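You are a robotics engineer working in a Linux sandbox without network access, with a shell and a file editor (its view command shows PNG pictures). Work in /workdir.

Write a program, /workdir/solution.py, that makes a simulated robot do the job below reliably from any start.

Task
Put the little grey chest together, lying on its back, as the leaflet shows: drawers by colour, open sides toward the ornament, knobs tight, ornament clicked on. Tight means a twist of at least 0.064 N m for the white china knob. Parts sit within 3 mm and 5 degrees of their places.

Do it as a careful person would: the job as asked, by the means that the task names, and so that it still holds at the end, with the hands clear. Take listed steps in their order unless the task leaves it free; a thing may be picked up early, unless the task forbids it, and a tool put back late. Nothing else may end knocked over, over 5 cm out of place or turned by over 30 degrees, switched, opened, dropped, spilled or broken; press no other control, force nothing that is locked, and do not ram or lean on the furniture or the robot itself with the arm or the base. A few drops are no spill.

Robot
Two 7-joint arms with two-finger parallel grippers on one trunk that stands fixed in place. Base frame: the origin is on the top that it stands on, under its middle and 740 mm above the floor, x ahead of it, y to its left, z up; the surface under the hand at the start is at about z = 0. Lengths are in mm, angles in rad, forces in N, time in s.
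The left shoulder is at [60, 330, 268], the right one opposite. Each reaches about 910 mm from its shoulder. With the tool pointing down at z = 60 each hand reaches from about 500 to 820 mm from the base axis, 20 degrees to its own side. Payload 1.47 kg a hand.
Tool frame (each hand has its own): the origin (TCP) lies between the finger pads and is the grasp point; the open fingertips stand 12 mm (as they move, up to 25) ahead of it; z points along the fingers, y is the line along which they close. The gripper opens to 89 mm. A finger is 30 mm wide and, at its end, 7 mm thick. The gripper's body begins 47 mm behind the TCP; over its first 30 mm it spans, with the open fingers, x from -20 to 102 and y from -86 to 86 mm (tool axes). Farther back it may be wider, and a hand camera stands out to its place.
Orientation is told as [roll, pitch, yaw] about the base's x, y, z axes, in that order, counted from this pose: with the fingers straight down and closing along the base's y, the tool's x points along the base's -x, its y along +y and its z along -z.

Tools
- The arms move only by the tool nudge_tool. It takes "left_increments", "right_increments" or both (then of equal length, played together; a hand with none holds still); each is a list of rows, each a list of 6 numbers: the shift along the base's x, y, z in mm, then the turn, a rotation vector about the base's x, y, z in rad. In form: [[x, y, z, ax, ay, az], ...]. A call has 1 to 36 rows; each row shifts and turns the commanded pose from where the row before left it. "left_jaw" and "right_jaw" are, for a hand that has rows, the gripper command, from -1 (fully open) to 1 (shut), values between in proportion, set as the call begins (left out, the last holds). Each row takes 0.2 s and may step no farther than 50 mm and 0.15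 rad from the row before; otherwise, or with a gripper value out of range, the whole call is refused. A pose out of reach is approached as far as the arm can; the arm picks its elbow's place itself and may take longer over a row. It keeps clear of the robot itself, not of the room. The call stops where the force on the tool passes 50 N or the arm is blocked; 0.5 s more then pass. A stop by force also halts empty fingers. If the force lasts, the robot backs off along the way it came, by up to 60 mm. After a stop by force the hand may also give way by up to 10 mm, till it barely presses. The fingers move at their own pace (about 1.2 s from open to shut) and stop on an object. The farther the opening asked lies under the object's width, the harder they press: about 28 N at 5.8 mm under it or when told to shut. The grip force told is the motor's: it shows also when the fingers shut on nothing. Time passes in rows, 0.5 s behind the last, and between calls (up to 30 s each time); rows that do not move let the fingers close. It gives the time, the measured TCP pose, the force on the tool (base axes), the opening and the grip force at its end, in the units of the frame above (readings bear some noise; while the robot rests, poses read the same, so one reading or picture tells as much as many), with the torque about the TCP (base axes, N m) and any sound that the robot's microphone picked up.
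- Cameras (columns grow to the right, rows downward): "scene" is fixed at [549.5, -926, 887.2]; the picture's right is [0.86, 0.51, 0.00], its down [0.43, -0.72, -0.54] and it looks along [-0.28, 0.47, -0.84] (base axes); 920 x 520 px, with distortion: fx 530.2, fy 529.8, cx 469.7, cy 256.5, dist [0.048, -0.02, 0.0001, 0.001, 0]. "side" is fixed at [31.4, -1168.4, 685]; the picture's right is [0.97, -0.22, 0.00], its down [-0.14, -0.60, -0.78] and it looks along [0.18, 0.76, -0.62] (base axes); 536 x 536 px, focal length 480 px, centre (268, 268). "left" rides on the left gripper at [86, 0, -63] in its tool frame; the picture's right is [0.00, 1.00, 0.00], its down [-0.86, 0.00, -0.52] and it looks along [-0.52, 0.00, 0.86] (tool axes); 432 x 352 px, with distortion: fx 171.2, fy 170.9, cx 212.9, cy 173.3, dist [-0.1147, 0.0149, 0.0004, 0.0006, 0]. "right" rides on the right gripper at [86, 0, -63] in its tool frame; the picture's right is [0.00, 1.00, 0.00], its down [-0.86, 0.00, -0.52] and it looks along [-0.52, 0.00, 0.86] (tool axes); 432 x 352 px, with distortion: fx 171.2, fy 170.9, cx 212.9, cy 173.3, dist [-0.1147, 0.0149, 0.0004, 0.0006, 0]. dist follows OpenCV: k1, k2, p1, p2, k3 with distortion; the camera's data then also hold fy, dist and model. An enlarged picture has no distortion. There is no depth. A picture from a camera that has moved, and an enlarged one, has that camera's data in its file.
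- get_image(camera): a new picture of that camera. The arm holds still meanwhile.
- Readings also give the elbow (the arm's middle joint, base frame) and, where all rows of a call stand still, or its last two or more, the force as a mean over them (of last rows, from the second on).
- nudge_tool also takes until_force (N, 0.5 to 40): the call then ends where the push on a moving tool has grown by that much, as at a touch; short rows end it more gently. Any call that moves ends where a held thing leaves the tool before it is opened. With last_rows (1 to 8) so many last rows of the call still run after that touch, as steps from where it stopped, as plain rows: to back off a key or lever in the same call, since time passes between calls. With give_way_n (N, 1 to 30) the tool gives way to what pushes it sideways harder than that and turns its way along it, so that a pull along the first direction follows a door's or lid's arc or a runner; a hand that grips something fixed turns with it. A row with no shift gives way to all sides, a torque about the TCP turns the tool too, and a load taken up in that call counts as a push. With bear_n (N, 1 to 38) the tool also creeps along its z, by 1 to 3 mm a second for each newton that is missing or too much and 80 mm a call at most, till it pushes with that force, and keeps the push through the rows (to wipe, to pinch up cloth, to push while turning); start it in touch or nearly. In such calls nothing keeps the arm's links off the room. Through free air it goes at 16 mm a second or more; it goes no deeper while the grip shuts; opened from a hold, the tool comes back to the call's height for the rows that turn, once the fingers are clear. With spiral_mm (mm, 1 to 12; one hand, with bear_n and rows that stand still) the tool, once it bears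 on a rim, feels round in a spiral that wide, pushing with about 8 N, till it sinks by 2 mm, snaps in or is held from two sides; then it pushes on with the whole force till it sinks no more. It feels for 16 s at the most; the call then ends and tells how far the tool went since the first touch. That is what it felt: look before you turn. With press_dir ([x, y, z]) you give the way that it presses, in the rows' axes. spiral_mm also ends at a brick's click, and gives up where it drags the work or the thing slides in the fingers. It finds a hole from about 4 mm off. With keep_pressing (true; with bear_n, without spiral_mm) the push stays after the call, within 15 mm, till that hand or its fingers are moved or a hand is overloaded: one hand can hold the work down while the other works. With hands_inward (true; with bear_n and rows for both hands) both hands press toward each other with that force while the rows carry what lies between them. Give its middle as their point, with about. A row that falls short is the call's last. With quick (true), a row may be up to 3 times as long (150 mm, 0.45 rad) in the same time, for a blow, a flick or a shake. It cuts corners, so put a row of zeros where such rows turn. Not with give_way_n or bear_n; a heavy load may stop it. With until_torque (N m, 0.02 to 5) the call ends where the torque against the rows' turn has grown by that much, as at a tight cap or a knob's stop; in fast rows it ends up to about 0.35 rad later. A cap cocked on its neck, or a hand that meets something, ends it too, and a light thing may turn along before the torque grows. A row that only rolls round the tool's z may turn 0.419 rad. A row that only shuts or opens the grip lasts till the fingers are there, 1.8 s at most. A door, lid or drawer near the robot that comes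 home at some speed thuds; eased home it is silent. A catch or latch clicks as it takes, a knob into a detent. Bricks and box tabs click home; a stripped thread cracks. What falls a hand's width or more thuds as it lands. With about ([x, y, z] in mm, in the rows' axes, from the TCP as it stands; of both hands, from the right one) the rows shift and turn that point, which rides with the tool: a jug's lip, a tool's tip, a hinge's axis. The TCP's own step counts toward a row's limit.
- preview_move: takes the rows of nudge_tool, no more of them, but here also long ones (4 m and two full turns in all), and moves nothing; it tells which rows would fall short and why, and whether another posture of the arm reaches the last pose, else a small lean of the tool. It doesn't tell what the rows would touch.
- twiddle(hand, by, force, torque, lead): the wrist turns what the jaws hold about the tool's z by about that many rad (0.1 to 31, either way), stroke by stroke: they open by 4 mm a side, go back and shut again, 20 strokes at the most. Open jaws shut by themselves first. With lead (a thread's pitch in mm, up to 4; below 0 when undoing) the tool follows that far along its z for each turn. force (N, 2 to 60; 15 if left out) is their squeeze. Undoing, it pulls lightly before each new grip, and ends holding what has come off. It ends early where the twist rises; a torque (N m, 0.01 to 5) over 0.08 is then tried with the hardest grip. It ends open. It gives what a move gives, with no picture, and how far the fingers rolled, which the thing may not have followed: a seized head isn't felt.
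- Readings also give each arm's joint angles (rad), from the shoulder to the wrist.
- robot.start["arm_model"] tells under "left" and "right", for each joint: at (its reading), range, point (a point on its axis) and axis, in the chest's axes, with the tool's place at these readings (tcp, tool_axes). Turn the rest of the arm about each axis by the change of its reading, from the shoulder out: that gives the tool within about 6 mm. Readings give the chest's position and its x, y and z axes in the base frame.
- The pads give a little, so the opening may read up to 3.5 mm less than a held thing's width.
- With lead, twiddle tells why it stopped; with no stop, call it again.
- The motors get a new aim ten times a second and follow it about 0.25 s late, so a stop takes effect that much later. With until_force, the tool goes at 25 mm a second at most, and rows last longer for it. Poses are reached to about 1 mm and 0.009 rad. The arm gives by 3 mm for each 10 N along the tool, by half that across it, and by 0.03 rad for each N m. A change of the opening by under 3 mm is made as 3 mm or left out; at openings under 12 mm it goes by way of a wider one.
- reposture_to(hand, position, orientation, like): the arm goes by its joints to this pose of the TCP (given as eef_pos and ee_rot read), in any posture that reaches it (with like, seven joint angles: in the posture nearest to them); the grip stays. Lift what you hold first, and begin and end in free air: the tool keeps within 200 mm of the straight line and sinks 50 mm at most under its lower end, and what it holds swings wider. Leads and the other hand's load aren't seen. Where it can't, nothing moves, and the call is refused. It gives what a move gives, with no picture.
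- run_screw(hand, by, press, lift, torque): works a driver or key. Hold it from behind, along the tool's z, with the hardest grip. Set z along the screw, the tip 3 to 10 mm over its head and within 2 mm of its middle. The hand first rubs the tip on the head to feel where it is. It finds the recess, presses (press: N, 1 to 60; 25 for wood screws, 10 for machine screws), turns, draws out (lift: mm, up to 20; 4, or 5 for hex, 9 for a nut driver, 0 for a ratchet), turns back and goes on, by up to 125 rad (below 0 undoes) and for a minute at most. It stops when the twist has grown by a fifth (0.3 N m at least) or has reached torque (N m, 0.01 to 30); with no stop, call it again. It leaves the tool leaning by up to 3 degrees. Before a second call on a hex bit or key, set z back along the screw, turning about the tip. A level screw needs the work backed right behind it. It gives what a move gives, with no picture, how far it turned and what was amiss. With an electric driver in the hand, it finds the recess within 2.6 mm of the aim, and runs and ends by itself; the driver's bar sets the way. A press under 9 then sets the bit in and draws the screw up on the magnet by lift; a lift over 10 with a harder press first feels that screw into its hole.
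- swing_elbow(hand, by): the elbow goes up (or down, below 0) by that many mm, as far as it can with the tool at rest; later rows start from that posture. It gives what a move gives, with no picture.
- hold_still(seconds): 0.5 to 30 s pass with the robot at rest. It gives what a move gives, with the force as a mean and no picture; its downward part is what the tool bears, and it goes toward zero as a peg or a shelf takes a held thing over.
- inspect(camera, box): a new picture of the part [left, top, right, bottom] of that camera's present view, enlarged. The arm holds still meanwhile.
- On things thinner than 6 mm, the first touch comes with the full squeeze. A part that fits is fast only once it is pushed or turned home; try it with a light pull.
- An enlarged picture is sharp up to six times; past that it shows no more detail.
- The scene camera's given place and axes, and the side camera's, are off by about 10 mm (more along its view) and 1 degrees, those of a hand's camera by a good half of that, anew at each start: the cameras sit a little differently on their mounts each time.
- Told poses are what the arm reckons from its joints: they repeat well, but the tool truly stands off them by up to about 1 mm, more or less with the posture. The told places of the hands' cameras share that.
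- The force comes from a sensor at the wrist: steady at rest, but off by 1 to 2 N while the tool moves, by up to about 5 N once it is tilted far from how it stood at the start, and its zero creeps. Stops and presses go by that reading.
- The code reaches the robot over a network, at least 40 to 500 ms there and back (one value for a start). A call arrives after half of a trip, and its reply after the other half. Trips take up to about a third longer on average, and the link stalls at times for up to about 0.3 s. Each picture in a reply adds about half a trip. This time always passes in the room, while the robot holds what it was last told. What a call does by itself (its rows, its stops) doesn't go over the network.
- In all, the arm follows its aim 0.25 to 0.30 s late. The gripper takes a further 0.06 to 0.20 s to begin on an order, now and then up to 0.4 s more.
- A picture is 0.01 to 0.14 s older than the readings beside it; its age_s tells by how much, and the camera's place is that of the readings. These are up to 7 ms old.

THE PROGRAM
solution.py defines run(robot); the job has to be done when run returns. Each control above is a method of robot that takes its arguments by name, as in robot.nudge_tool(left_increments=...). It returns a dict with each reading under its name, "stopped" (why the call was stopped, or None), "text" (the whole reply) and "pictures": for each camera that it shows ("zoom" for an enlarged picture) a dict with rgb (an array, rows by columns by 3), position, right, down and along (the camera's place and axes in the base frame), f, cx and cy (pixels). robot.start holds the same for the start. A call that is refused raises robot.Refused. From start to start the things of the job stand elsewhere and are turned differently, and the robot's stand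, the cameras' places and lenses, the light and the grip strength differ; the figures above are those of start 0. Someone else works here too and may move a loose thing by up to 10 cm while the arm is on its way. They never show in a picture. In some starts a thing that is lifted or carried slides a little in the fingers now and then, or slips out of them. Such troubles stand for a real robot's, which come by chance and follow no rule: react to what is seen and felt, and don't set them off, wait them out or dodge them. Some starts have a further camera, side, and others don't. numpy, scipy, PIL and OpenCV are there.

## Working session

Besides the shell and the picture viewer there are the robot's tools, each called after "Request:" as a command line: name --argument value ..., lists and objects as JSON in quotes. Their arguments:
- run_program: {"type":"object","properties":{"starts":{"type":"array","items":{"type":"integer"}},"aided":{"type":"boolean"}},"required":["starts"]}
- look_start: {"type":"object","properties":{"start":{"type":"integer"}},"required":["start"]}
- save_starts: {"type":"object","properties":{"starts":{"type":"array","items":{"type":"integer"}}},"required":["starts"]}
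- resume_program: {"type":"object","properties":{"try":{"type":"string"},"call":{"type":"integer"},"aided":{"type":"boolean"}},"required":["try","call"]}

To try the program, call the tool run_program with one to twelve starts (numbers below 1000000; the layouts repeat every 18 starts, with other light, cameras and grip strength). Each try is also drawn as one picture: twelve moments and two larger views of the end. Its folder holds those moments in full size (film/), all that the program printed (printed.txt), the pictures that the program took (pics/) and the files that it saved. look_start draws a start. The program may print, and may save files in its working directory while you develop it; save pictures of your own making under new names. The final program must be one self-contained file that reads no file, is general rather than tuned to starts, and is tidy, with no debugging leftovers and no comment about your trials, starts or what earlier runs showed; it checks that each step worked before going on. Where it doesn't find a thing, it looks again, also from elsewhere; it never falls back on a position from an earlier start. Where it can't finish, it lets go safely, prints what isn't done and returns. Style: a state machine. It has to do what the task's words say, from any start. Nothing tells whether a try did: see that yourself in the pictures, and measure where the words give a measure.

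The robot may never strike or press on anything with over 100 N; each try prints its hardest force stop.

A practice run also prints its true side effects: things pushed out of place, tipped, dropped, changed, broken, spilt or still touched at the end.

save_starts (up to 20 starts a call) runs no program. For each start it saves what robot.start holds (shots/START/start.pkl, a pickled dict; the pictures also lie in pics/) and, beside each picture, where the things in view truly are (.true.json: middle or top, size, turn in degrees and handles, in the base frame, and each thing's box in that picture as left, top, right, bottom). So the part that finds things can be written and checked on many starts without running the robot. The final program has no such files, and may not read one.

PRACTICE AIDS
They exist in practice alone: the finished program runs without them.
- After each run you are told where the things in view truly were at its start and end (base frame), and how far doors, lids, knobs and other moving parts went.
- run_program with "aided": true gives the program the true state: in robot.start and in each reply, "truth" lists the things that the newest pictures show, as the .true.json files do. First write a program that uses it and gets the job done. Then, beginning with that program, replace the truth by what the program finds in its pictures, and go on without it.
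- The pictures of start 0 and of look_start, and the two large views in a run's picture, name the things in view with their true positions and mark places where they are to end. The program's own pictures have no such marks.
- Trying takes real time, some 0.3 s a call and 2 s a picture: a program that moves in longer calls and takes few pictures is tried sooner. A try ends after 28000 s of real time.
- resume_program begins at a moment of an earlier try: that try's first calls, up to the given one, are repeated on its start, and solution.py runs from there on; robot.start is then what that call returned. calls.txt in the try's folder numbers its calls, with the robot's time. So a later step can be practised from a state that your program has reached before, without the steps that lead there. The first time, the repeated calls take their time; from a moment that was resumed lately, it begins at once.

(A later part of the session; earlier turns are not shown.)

```bash
cd /workdir && ls src dev && wc -l src/*
```

```text
dev:
base.py
bound.pkl
build.py
calls.py
col.py
dump.py
ed.py
kin.py
leaf.py
lib.py
load.py
m6.npy
meas.py
mont.py
p1.py
p2.py
probe.py
src_bak1
t10.py
t11.py
t12.py
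t13.py
t14.py
t15.py
t16.py
t17.py
t18.py
t19.py
t2.py
t20.py
t21.py
t3.py
t4.py
t5.py
t6.py
t7.py
t8.py
t9.py
tile.py
tr.py
truth0.pkl
util.py
wrap.py

src:
00_head.py
10_geom.py
15_shapes.py
20_arm.py
25_room.py
30_view.py
32_find.py
35_fit.py
40_bench.py
50_plan.py
60_job.py
   14 src/00_head.py
   89 src/10_geom.py
  170 src/15_shapes.py
  206 src/20_arm.py
  123 src/25_room.py
   57 src/30_view.py
   95 src/32_find.py
  185 src/35_fit.py
   99 src/40_bench.py
  136 src/50_plan.py
  423 src/60_job.py
 1597 total
```

```bash
cd /workdir && cat src/00* src/10* src/15*
```

```text
"""Puts the little grey chest together as its leaflet shows.

Lengths are in mm, angles in rad, forces in N; poses are 4 x 4 matrices in the base frame.
"""

import itertools
import math
from dataclasses import dataclass, field, replace
from enum import Enum, auto

import cv2
import numpy as np
from scipy import ndimage
from scipy.spatial.transform import Rotation


# ---------------------------------------------------------------- geometry

X, Y, Z = np.eye(3)


def turn(vector):
    """The rotation matrix of a rotation vector."""
    return cv2.Rodrigues(np.asarray(vector, float))[0]


def turn_of(matrix):
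    """The rotation vector of a rotation matrix."""
    return Rotation.from_matrix(matrix).as_rotvec()


def frame(place=(0, 0, 0), rotation=None):
    pose = np.eye(4)
    pose[:3, 3] = place
    if rotation is not None:
        pose[:3, :3] = rotation
    return pose


def flat(x, y, z, yaw):
    """A level pose."""
    return frame((x, y, z), turn(Z * yaw))


def inverse(pose):
    return frame(-pose[:3, :3].T @ pose[:3, 3], pose[:3, :3].T)


def put(pose, points):
    return np.asarray(points, float) @ pose[:3, :3].T + pose[:3, 3]


def shifted(pose, by):
    return frame(pose[:3, 3] + by, pose[:3, :3])


def yaw_of(pose):
    return math.atan2(pose[1, 0], pose[0, 0])


def wrap(angle):
    return (angle + math.pi) % math.tau - math.pi


def norm(vector):
    return float(np.linalg.norm(vector))


def heading(angle):
    return np.array([math.cos(angle), math.sin(angle), 0.0])


def bearing(vector):
    return math.atan2(vector[1], vector[0])


def pointing_down(place, camera_side, lean=0.0):
    """A tool pose; a positive lean tips the hand's body toward its camera's side."""
    return frame(place, turn(Z * camera_side) @ turn(Y * lean) @ np.diag([1.0, -1.0, -1.0]))


def difference(goal, pose):
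    """The shift and the turn, in base axes, that take a pose to a goal."""
    return np.r_[goal[:3, 3] - pose[:3, 3], turn_of(goal[:3, :3] @ pose[:3, :3].T)]


def changed(pose, change):
    """A pose after a shift and a turn in base axes."""
    return frame(pose[:3, 3] + change[:3], turn(change[3:]) @ pose[:3, :3])


def slid(pose, fitted):
    """A pose that lies as it did, but at the place and heading of a fitted one."""
    return changed(pose, difference(fitted, pose) * [1, 1, 0, 0, 0, 1])


def apart(goal, pose, lever):
    """How far two poses differ, as seen from points `lever` mm round them."""
    return norm(difference(goal, pose) * [1, 1, 1, lever, lever, lever])


def unit(vectors):
    return vectors / np.maximum(np.linalg.norm(vectors, axis=-1, keepdims=True), 1e-9)


# ---------------------------------------------------------------- the parts and the leaflet's plan

@dataclass
class Shape:
    """A part's form, with its origin under its middle as it stands in the finished chest."""
    boxes: list                                   # (low, high) corners of its solid pieces
    lines: list = field(default_factory=list)     # the ends of its straight edges
    rounds: list = field(default_factory=list)    # points on its convex, round pieces

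    def __post_init__(self):
        self.boxes = np.array(self.boxes, float)
        self.lines = np.array(self.lines, float).reshape(-1, 2, 3)
        self.low, self.high = self.boxes[:, 0].min(axis=0), self.boxes[:, 1].max(axis=0)
        self.middle = (self.low + self.high) / 2
        self.corners = self.surround(0)

    def surround(self, margin):
        """The corners of a box that stands off it by a margin."""
        return np.array(list(itertools.product(*zip(self.low - margin, self.high + margin))))

    def pieces(self):
        """The points that span each of its convex pieces."""
        return self.rounds + [np.array(list(itertools.product(*box.T))) for box in self.boxes if len(self.lines)]

    def lying(self, up):
        """Its pose on the bench, its middle over the origin, with this direction of its own pointing up."""
        axis = np.cross(up, Z)
        rotation = turn(unit(axis if norm(axis) else X) * math.atan2(norm(axis), up[2]))
        lowest = (np.vstack(self.pieces()) @ rotation[2]).min()
        return frame(np.r_[-(rotation @ self.middle)[:2], -lowest], rotation)


def chain(*points):
    return list(zip(points, points[1:]))


def mirrored(lines, axis=0):
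    return lines + [np.array(line, float) * (1 - 2 * np.eye(3)[axis]) for line in lines]


def prism(outline, half):
    """The edges of a board with this (x, z) outline, which is mirrored in x."""
    face = chain(*[(x, half, z) for x, z in outline])
    return mirrored(mirrored(face, 1) + [((x, -half, z), (x, half, z)) for x, z in outline if x])


def lathe(profile, x=0.0, y=0.0):
    angles = np.arange(72) * math.tau / 72
    return np.array([(x + radius * math.cos(a), y + radius * math.sin(a), z) for z, radius in profile for a in angles])


RIM, FLOOR, FRONT = 71.0, 5.0, 75.0
PEGS = (32.0, 70.5)
CHEST = Shape(
    boxes=[((-104, -66, 0), (104, 86, FLOOR)), ((-104, -66, 0), (104, -53, RIM)), ((-104, 53, 0), (104, 86, RIM)),
           ((-104, -66, 0), (-93, 86, RIM)), ((93, -66, 0), (104, 86, RIM)), ((-111, 86, 0), (111, 94, 78))],
    lines=mirrored(
        mirrored(chain((0, 53, RIM), (28.5, 53, RIM), (28.5, 53, FLOOR))
                 + chain((35.5, 53, FLOOR), (35.5, 53, RIM), (93, 53, RIM), (93, 3.5, RIM), (93, 3.5, FLOOR)), 1)
        + chain((0, -66, RIM), (104, -66, RIM), (104, 86, RIM))
        + chain((104, -66, RIM), (104, -66, 0), (104, 86, 0))),
    rounds=[lathe([(RIM, 2.5), (76.6, 2.5), (78, 1.1)], side * PEGS[0], PEGS[1]) for side in (-1, 1)])
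LONG_DIVIDER = Shape(
    boxes=[((-95.25, -3, 0), (95.25, 3, 33)), ((-28.5, -3, 0), (28.5, 3, 66)),
           ((-95.25, -3, 0), (-35.5, 3, 66)), ((35.5, -3, 0), (95.25, 3, 66))],
    lines=prism([(0, 0), (95.25, 0), (95.25, 66), (35.5, 66), (35.5, 33), (28.5, 33), (28.5, 66), (0, 66)], 3))
SHORT_DIVIDER = Shape(
    boxes=[((-55.25, -3, 33), (55.25, 3, 66)), ((-55.25, -3, 0), (-3.5, 3, 66)), ((3.5, -3, 0), (55.25, 3, 66))],
    lines=prism([(0, 33), (3.5, 33), (3.5, 0), (55.25, 0), (55.25, 66), (0, 66)], 3))
DRAWER = Shape(
    boxes=[((-28.25, -24.25, 62), (28.25, 24.25, 70)), ((-28.25, -24.25, 0), (28.25, 21.25, 62))],
    lines=mirrored(
        chain((0, -24.25, 70), (28.25, -24.25, 70), (28.25, 24.25, 70), (0, 24.25, 70))
        + chain((28.25, 24.25, 70), (28.25, 24.25, 62), (0, 24.25, 62))
        + chain((28.25, -24.25, 70), (28.25, -24.25, 0), (28.25, 21.25, 0), (0, 21.25, 0))
        + chain((28.25, 21.25, 0), (28.25, 21.25, 62)) + chain((0, -24.25, 0), (28.25, -24.25, 0))
        + chain((0, 21.25, 4), (24.25, 21.25, 4), (24.25, 21.25, 62))),
    rounds=[lathe([(70, 3), (78, 3), (79, 2)])])
KNOB = Shape(
    boxes=[((-12, -12, 0), (12, 12, 25))],
    rounds=[lathe([(13.3, 11.85), (21.6, 11.85), (23.9, 10), (25, 4)]), lathe([(0, 9.45), (4, 9.45)])])
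ORNAMENT = Shape(
    boxes=[((-49.75, -10.7, 0), (49.75, 10.7, 11))],
    lines=prism([(0, 0), (49.75, 0), (49.75, 11), (0, 11)], 10.7))

# A colour is its (red over green, blue over green) logarithm, taken against the table's.
COLOURS = {"pink": (0.47, 0.19), "purple": (0.37, 0.53), "blue": (-0.32, 0.53), "teal": (-0.82, 0.04),
           "green": (-0.43, -0.50), "yellow": (0.20, -0.83), "wood": (0.27, -0.40), "gold": (0.22, -0.58)}


def joined(pieces):
    """One shape made of (shape, pose) pieces that stand square to each other."""
    return Shape(boxes=[np.sort(put(pose, box), axis=0) for shape, pose in pieces for box in shape.boxes],
                 lines=[put(pose, line) for shape, pose in pieces for line in shape.lines])


@dataclass(eq=False)
class Hold:
    """Where the pads pinch a part, the line along which they close, and how far apart they then are."""
    centre: tuple
    across: np.ndarray
    width: float

    @property
    def opening(self):
        return self.width + 16


@dataclass(eq=False)
class Kind:
    """How parts of one kind lie, are held and go into the chest."""
    shape: Shape
    holds: list         # in which it can be put into its seat
    spare_holds: list   # in which it can only be moved about
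    rests: list         # the ways it may lie: what points up, and how many quarter turns set it upright
    twins: tuple        # the turns about its z that leave it the same
    stands: float       # the height of its foot before it is first taken
    entry: float        # the height of its foot where it first meets its seat
    hover: float        # the gap above that from which the seat is sighted
    floor: float        # how low the fingertips may go over the chest
    home: float         # how deep it has to go before it is let go
    press: tuple        # the x on it and the fingers' opening at which its top is pressed and felt


ENDS, ALL_ROUND = (0, math.pi), tuple(np.arange(12) * math.tau / 12)
BOARD_RESTS = [(Z, 0), (X, 1), (-X, 1), (Y, 2), (-Y, 2)]
LONG_DIVIDERS, SHORT_DIVIDERS = (
    Kind(shape, holds=[Hold((0, 0, 56), Y, 6)],
         spare_holds=[Hold((x, 0, z), *grip) for x in (-far, far) for z, grip in ((33, (Z, 66)), (45, (Y, 6)))],
         rests=BOARD_RESTS, twins=ENDS, stands=8, entry=RIM, hover=7, floor=RIM + 1.5, home=38, press=(press, 0))
    for shape, far, press in ((LONG_DIVIDER, 70, 0), (SHORT_DIVIDER, 38, 22)))
DRAWERS = Kind(
    DRAWER, holds=[Hold((0, 0, 62), X, 56.5)],
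    spare_holds=[Hold((0, 0, 63), Y, 48.5), Hold((0, -2, 20), X, 56.5)],
    rests=[(Z, 0), (X, 1), (-X, 1), (Y, 1), (0.048 * Z - Y, 1), (0.37 * Y - Z, 2), (-0.37 * Y - Z, 2)],
    twins=(0,), stands=0, entry=RIM, hover=9, floor=FRONT + 1.5, home=30, press=(0, 20))
KNOBS = Kind(
    KNOB, holds=[Hold((0, 0, 17), heading(angle), 24) for angle in ALL_ROUND[:6]], spare_holds=[],
    rests=[(Z, 0), (X + 0.1 * Z, 1), (-Z, 2)],
    twins=ALL_ROUND, stands=0, entry=FRONT + 9, hover=17, floor=FRONT + 2, home=2.2, press=(0, 0))
ORNAMENTS = Kind(
    ORNAMENT, holds=[Hold((0, 0, 10), Y, 21.5)],
    spare_holds=[Hold((x, 0, z), *grip) for x in (-33, 33) for z, grip in ((5.5, (Z, 11)), (10, (Y, 21.5)))],
    rests=BOARD_RESTS, twins=ENDS, stands=0, entry=78, hover=9, floor=79, home=2.0, press=(0, 0))


@dataclass(eq=False)
class Part:
    name: str
    kind: Kind
    colour: str
    seat: np.ndarray            # its place in the chest's frame, whose y points to the ornament
    pose: np.ndarray = None     # where it was last seen
    seated: bool = False
    done: bool = False
    setbacks: int = 0


def leaflet():
    """The parts, in the order of the leaflet's steps."""
    cells = {"green": (64, 28), "yellow": (0, 28), "pink": (-64, 28),
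             "purple": (64, -28), "blue": (0, -28), "teal": (-64, -28)}
    return ([Part("long divider", LONG_DIVIDERS, "wood", flat(0, 0, FLOOR, 0))]
            + [Part(f"{side} short divider", SHORT_DIVIDERS, "wood", flat(x, 0, FLOOR, math.pi / 2))
               for side, x in (("right", 32), ("left", -32))]
            + [Part(f"{colour} drawer", DRAWERS, colour, flat(*at, FLOOR, 0)) for colour, at in cells.items()]
            + [Part(f"{colour} drawer's knob", KNOBS, "white", flat(*at, FRONT, 0)) for colour, at in cells.items()]
            + [Part("ornament", ORNAMENTS, "gold", flat(0, PEGS[1], RIM, 0))])
```

```bash
cd /workdir && cat src/20* src/25*
```

```text
# ---------------------------------------------------------------- the arms

class Setback(Exception):
    """A step did not work out; the message tells what was seen or felt."""


class Blocked(Setback):
    """An arm did not get where it was sent."""


class Lost(Setback):
    """A part is not where it was thought to be."""


def fingertips_ahead(width):
    """How far the fingertips stand ahead of the TCP; the fingers swing on 55 mm links."""
    return math.sqrt(55 ** 2 - (width / 2 - 8.9) ** 2) - 29.44


def hand_balls(width):
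    """Balls (x, y, z, radius) in the tool frame that fill the hand and its camera."""
    tip, half = fingertips_ahead(width), width / 2
    balls = [(86, 0, -69, 22), (62, 0, -98, 16), (0, 0, -78, 34), (0, 0, -115, 50), (0, 0, -170, 48)]
    for side in (-1, 1):
        for x in (-11.5, 0, 11.5):
            balls += [(x, side * (half + 3.5), tip - back, 3.5) for back in (3.5, 10)]
            balls += [(x * 0.8, side * (half + 5.5), tip - back, 5.5) for back in (19, 28)]
        balls += [(x, side * (half + 9), tip - 42, 10) for x in (-6, 6)]
        balls += [(0, side * (half + 14), tip - 58, 17), (0, side * (half / 2 + 42), -68, 21)]
    return np.array(balls)


def carried(pose, balls):
    return np.c_[put(pose, balls[:, :3]), balls[:, 3]]


def between(start, end, count, radius):
    return np.c_[np.linspace(start, end, count), np.full(count, radius)]


class Arm:
    """One arm: its readings, its kinematics and its plain moves."""

    # The forearm's roll picks the posture; rolled over, the hand gets close to its own base.
    ROLLS = (0.0, 0.3, -0.3, 2.65, -2.65, 0.9, -0.9, 1.6, -1.6)

    def __init__(self, robot, name):
        self.robot, self.name, self.reply = robot, name, robot.start
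        model = robot.start["arm_model"][name]
        trunk = frame(robot.start["chest position"], np.array(robot.start["chest axes"]).T)
        self.rest = np.array(model["at"], float)
        self.low, self.high = np.array(model["range"], float).T
        self.points = put(trunk, model["point"])
        self.axes = np.array(model["axis"], float) @ trunk[:3, :3].T
        self.axes /= np.linalg.norm(self.axes, axis=1, keepdims=True)
        self.tool = trunk @ frame(model["tcp"], Rotation.from_matrix(np.array(model["tool_axes"]).T).as_matrix())
        self.base = self.points[0] * [1, 1, 0]
        self.side = np.sign(self.base[1])
        self.column = between(self.base + 20 * Z, self.points[0], 7, 52)
        self.aim = self.pose        # where the tool would stand if its joints did not stick
        self.mount = np.eye(4)      # how its camera truly sits against the told pose
        self.view = None            # its camera's last whole picture
        self.load = None            # the part in its fingers
        self.held = None            # that part's pose in the tool frame
        self.gripped = 0.0          # the opening on that part
        self.way_in = None          # the Reach by which it came down to the bench

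    def reading(self, what):
        return np.array(self.reply[f"{self.name}_{what}"], float)

    @property
    def pose(self):
        rotation = Rotation.from_euler("xyz", self.reading("ee_rot")).as_matrix()
        return frame(self.reading("eef_pos"), rotation * [-1, 1, -1])

    @property
    def joints(self):
        return self.reading("joint angles")

    @property
    def width(self):
        return float(self.reading("width"))

    def forward(self, joints):
        """The tool's pose and each joint's point and axis at these joint angles."""
        rotation, place, points, axes = np.eye(3), np.zeros(3), [], []
        for point, axis, angle in zip(self.points, self.axes, joints - self.rest):
            points.append(rotation @ point + place)
            axes.append(rotation @ axis)
            rotation = rotation @ turn(axis * angle)
            place = points[-1] - rotation @ point
        return frame(place, rotation) @ self.tool, np.array(points), np.array(axes)

    def within_range(self, joints):
        return (joints > self.low + 0.03).all() and (joints < self.high - 0.03).all() and joints[3] > 0.35

    def solve(self, goal, roll, seed=None):
        """Joint angles for a tool pose with this roll of the forearm, or None."""
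        fresh = seed is None
        if fresh:
            out = bearing(goal[:3, 3] - 150 * goal[:3, 2] - self.base) * self.axes[0, 2]
            swivel = -0.9 * np.sign(roll)
            rolled_over = (out - swivel, -0.4, swivel, 2.6, roll, -0.7, 0)
            seed = np.array(rolled_over if abs(roll) > 2 else (out, -0.1, 0, 2.0, roll, 1.0, 0), float)
            pose, _, axes = self.forward(seed)
            seed[6] += difference(goal, pose)[3:] @ axes[6]
        joints, free = np.array(seed), [0, 1, 2, 3, 5, 6]
        for _ in range(30):
            pose, points, axes = self.forward(joints)
            error = difference(goal, pose) * [1, 1, 1, 300, 300, 300]
            if norm(error) < 0.3:
                joints[[0, 2, 6]] = wrap(joints[[0, 2, 6]]) if fresh else joints[[0, 2, 6]]
                return joints if self.within_range(joints) and abs(joints[2]) < 1.9 else None
            slope = np.hstack([np.cross(axes, pose[:3, 3] - points), axes * 300])[free]
            step = np.linalg.solve(slope @ slope.T + 25 * np.eye(6), slope @ error)
            joints[free] += step / max(1, 2 * abs(step).max())
        return None

    def links(self, joints):
        """Nine balls round the shoulder and the upper arm, then those round the forearm and the wrist."""
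        pose, points, axes = self.forward(joints)
        up = 70 * unit(points[2] - points[1])
        return np.vstack([between(cheek, cheek + up, 2, 68) for cheek in points[1] + np.outer((-40, 40), axes[1])]
                         + [between(points[1], points[2], 5, 70), between(points[3], points[4], 6, 65),
                            between(points[5], pose[:3, 3] - 235 * pose[:3, 2], 2, 52)])

    def body(self):
        """Balls round all of the arm as it stands, but for its camera and the slit that it sees through."""
        hand = hand_balls(max(self.width, 20))[2:]
        return np.vstack([self.column, self.links(self.joints), carried(self.pose, hand)])

    def call(self, control, expected=None, **arguments):
        """Calls one of the robot's controls and makes sure that the fingers still have their load."""
        self.reply = getattr(self.robot, control)(**arguments)
        if expected is None or self.reply["stopped"] or apart(expected, self.pose, 100) > 3:
            self.aim = self.pose
        else:
            self.aim = changed(expected, difference(self.pose, expected) * [0.4, 0.4, 0.4, 0.2, 0.2, 0.2])
        if self.load and self.width < self.gripped - 2.5:
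            part, self.load = self.load, None
            part.pose = self.pose @ self.held
            raise Lost(f"the {part.name} left the fingers")
        return self.reply

    def rows(self, rows, opening=None, **options):
        """Plays rows of increments; an opening in mm, if given, is set as they begin."""
        options[f"{self.name}_increments"] = np.asarray(rows, float).tolist()
        if opening is not None:
            options[f"{self.name}_jaw"] = float(np.clip(1 - opening / 44.4, -1, 1))
        return self.call("nudge_tool", changed(self.aim, np.sum(rows, axis=0)), **options)

    def step(self, change, pace=25.0, **options):
        """Shifts and turns the tool in even rows of at most `pace` mm; tells whether it went all the way."""
        count = math.ceil(max(norm(change[:3]) / pace, norm(change[3:]) / 0.12, 1))
        for first in range(0, count, 36):
            if self.rows([change / count] * min(count - first, 36), **options)["stopped"]:
                return False
        return True

    def move(self, goal, pace=25.0, **options):
        return self.step(difference(goal, self.aim), pace, **options)

    def sink_to(self, height, pace, **options):
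        return self.step(np.r_[0, 0, height - self.aim[2, 3], 0, 0, 0], pace, **options)

    def go(self, goal, pace=25.0, **options):
        """A straight move that has to get there."""
        if not self.move(goal, pace, **options) or apart(goal, self.pose, 100) > 6:
            raise Blocked(f"the {self.name} hand fell short: {self.reply['stopped'] or 'out of reach'}")

    def settle(self, goal, points, within):
        """Sends the tool to a pose again and again, till these points on it stand right as seen from above."""
        for _ in range(5):
            self.move(goal, 4)
            if np.linalg.norm((put(self.pose, points) - put(goal, points))[:, :2], axis=1).max() < within:
                return

    def set_opening(self, opening):
        self.rows([np.zeros(6)], opening)

    def legs(self, start, end):
        """Postures on the way to `end`, so close that between them the tool keeps near the straight line."""
        path = np.array([self.forward(joints)[0][:3, 3] for joints in np.linspace(start, end, 9)])
        astray = np.linalg.norm(path - np.linspace(path[0], path[-1], 9), axis=1).max()
        if astray < 170 and path[:, 2].min() > path[[0, -1], 2].min() - 35:
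            return [end]
        return self.legs(start, (start + end) / 2) + self.legs((start + end) / 2, end)

    def reposture(self, end, last_pose=None, halvings=3):
        """Goes by the joints to a posture; `last_pose` is the tool's exact pose there, if that matters."""
        for joints in self.legs(self.joints, end):
            goal = last_pose if joints is end and last_pose is not None else self.forward(joints)[0]
            angles = Rotation.from_matrix(goal[:3, :3] * [-1, 1, -1]).as_euler("xyz")
            try:
                self.call("reposture_to", goal, hand=self.name, position=goal[:3, 3].tolist(),
                          orientation=angles.tolist(), like=joints.tolist())
            except self.robot.Refused:
                note("   refused", halvings, self.joints.round(2), joints.round(2))  #DEV
                if not halvings:
                    raise
                self.reposture((self.joints + joints) / 2, None, halvings - 1)
                self.reposture(joints, goal, halvings - 1)
            if apart(goal, self.pose, 100) > 10:
                raise Blocked(f"the {self.name} arm stopped on its way: {self.reply['stopped']}")


# ---------------------------------------------------------------- room to move

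TRAVEL = 240.0      # the TCP's height for crossing the bench
STAND_OFF = 85.0    # from this far back along the tool a thing is looked at and approached
BERTH = 20.0        # with less between its own parts, the robot may refuse a move

# Boxes as (pose, low, high): the walls, and the foot, plate and pole of the robot's mast.
FIXTURES = [(np.eye(4), (650, -2000, 0), (900, 2000, 2000)), (np.eye(4), (-2000, 900, 0), (2000, 1200, 2000)),
            (np.eye(4), (-46, -46, 0), (46, 46, 85)), (np.eye(4), (-120, -31, 83), (66, 31, 106)),
            (frame((0, 0, 100), turn(Y * -0.2)), (-18, -18, 0), (18, 18, 900))]


def leaflet_gap(balls):
    """How far balls are from the strip along the wall where leaflets lean back on their stands."""
    return (np.maximum((470 - balls[:, 0]) * 0.87 + balls[:, 2] * 0.5, balls[:, 2] - 280) - balls[:, 3]).min()


def ball_gap(balls, others):
    apart = np.linalg.norm(balls[:, None, :3] - others[None, :, :3], axis=2)
    return (apart - balls[:, None, 3] - others[None, :, 3]).min()


@dataclass
class Reach:
    """An arm's way down to a pose: high above the bench, then just short of the pose, then at it."""
    arm: Arm
    joints: np.ndarray      # the posture at `high`
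    high: np.ndarray
    near: np.ndarray
    goal: np.ndarray
    merit: float


class Room:
    """What one arm has to keep clear of: the fixtures, these (shape, pose) things, itself and the other arm."""

    def __init__(self, arm, other, other_joints, things):
        self.arm, self.bases = arm, (arm.base, other.base)
        self.columns = np.vstack([arm.column, other.column]) + [0, 0, 0, 23]
        self.other = np.vstack([other.column, other.links(other_joints),
                                carried(other.forward(other_joints)[0], hand_balls(89))])
        boxes = FIXTURES + [(pose, *box) for shape, pose in things for box in shape.boxes]
        self.frames = np.array([inverse(pose) for pose, _, _ in boxes])
        self.low, self.high = (np.array([box[k] for box in boxes], float)[:, None] for k in (1, 2))

    def gap(self, balls):
        local = balls[:, :3] @ self.frames[:, :3, :3].transpose(0, 2, 1) + self.frames[:, None, :3, 3]
        out = np.maximum(self.low - local, local - self.high)
        away = np.linalg.norm(np.maximum(out, 0), axis=2) + np.minimum(out.max(axis=2), 0)
        return (away - balls[:, 3]).min()

    def posture_gaps(self, joints, hand):
        """The gaps between the arm's links and things, the hand and its own arm, and the two arms."""
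        links = self.arm.links(joints)
        return (min(self.gap(links), (links[:, 2] - links[:, 3]).min()),
                min(ball_gap(hand, np.vstack([self.columns, links[:9]])), 250 * (3.1 - joints[3])),
                ball_gap(np.vstack([hand, links]), self.other))

    def overhead(self, pose):
        """The pose brought up to the height for crossing, and out from the arms' bases and the mast."""
        place = pose[:3, 3] * [1, 1, 0]
        for base, least in ((self.bases[0], 210), (self.bases[1], 240), (np.zeros(3), 130)):
            place = base + unit(place - base) * max(norm(place - base), least)
        return frame(place + Z * max(pose[2, 3], TRAVEL), pose[:3, :3])

    def reach(self, goal, opening, beyond, rolls):
        """The way down to a pose and on through the poses `beyond` it, or None if there is none."""
        near = goal @ frame((0, 0, -STAND_OFF))
        high = self.overhead(near)
        poses = [high, frame((high + near)[:3, 3] / 2, goal[:3, :3]), near,
                 goal @ frame((0, 0, -55)), goal @ frame((0, 0, -25)), goal, *beyond]
        if max(norm(pose[:3, 3] - 220 * pose[:3, 2] - self.arm.points[1]) for pose in poses) > 800:
            return None
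        hands = [carried(pose, hand_balls(opening)) for pose in poses]
        swept = np.vstack(hands)
        gap = self.gap(swept)
        if gap < 2 or (swept[:, 2] - swept[:, 3]).min() < 0.5 or ball_gap(swept, self.columns) < 0:
            return None
        for roll in rolls:
            postures, berth = [], BERTH
            for pose, hand in zip(poses, hands):
                joints = self.arm.solve(pose, roll, postures[-1] if postures else None)
                gaps = [-1] if joints is None else self.posture_gaps(joints, hand)
                if min(gaps) < 0:
                    break
                postures.append(joints)
                berth = min(berth, *gaps)
            else:
                stretch = max(0.0, 1.1 - min(joints[3] for joints in postures))
                merit = (min(gap, 22) + 0.4 * min(leaflet_gap(swept), 15) + 1.5 * (berth - BERTH)
                         - 5 * abs(roll) - 25 * stretch)
                return Reach(self.arm, postures[0], high, near, goal, merit)
        return None

    def gaps(self, joints, balls):
        """In a posture for crossing: the gap to anything solid, and that to the leaflets' strip."""
        hand = carried(self.arm.forward(joints)[0], balls)
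        links, own, other = self.posture_gaps(joints, hand)
        lowest = (hand[:, 2] - hand[:, 3]).min()
        return np.array([min(self.gap(hand), links, own - BERTH, other - 2 * BERTH, lowest - 90), leaflet_gap(hand)])

    def drawn_in(self, joints):
        """A posture like this one with the hand higher and at an easy distance from its base."""
        pose = self.arm.forward(joints)[0]
        out = (pose[:3, 3] - self.arm.base) * [1, 1, 0]
        place = self.arm.base + unit(out) * np.clip(norm(out), 250, 330) + Z * 340
        return self.arm.solve(frame(place, pose[:3, :3]), joints[4], joints)

    def ways(self, end, balls):
        """Lists of postures that take the arm, with these balls round its hand, safely to a posture."""
        start = self.arm.joints
        first, last = self.drawn_in(start), self.drawn_in(end)
        least = np.minimum(np.minimum(self.gaps(start, balls), self.gaps(end, balls)) - 8, 12)
        chance = np.random.default_rng(0)
        detours = ([(start + end) / 2 + chance.normal(0, 0.25 + k / 500, 7)] for k in range(300))
        for way in itertools.chain([[], [first], [last], [first, last]], detours):
            if all(joints is not None and self.arm.within_range(joints) for joints in way):
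                postures = [joints for a, b in zip([start] + way, way + [end])
                            for joints in np.linspace(a, b, 2 + int(abs(b - a).max() / 0.12))]
                if all((self.gaps(joints, balls) > least).all() for joints in chance.permutation(postures)):
                    yield way + [end]
```

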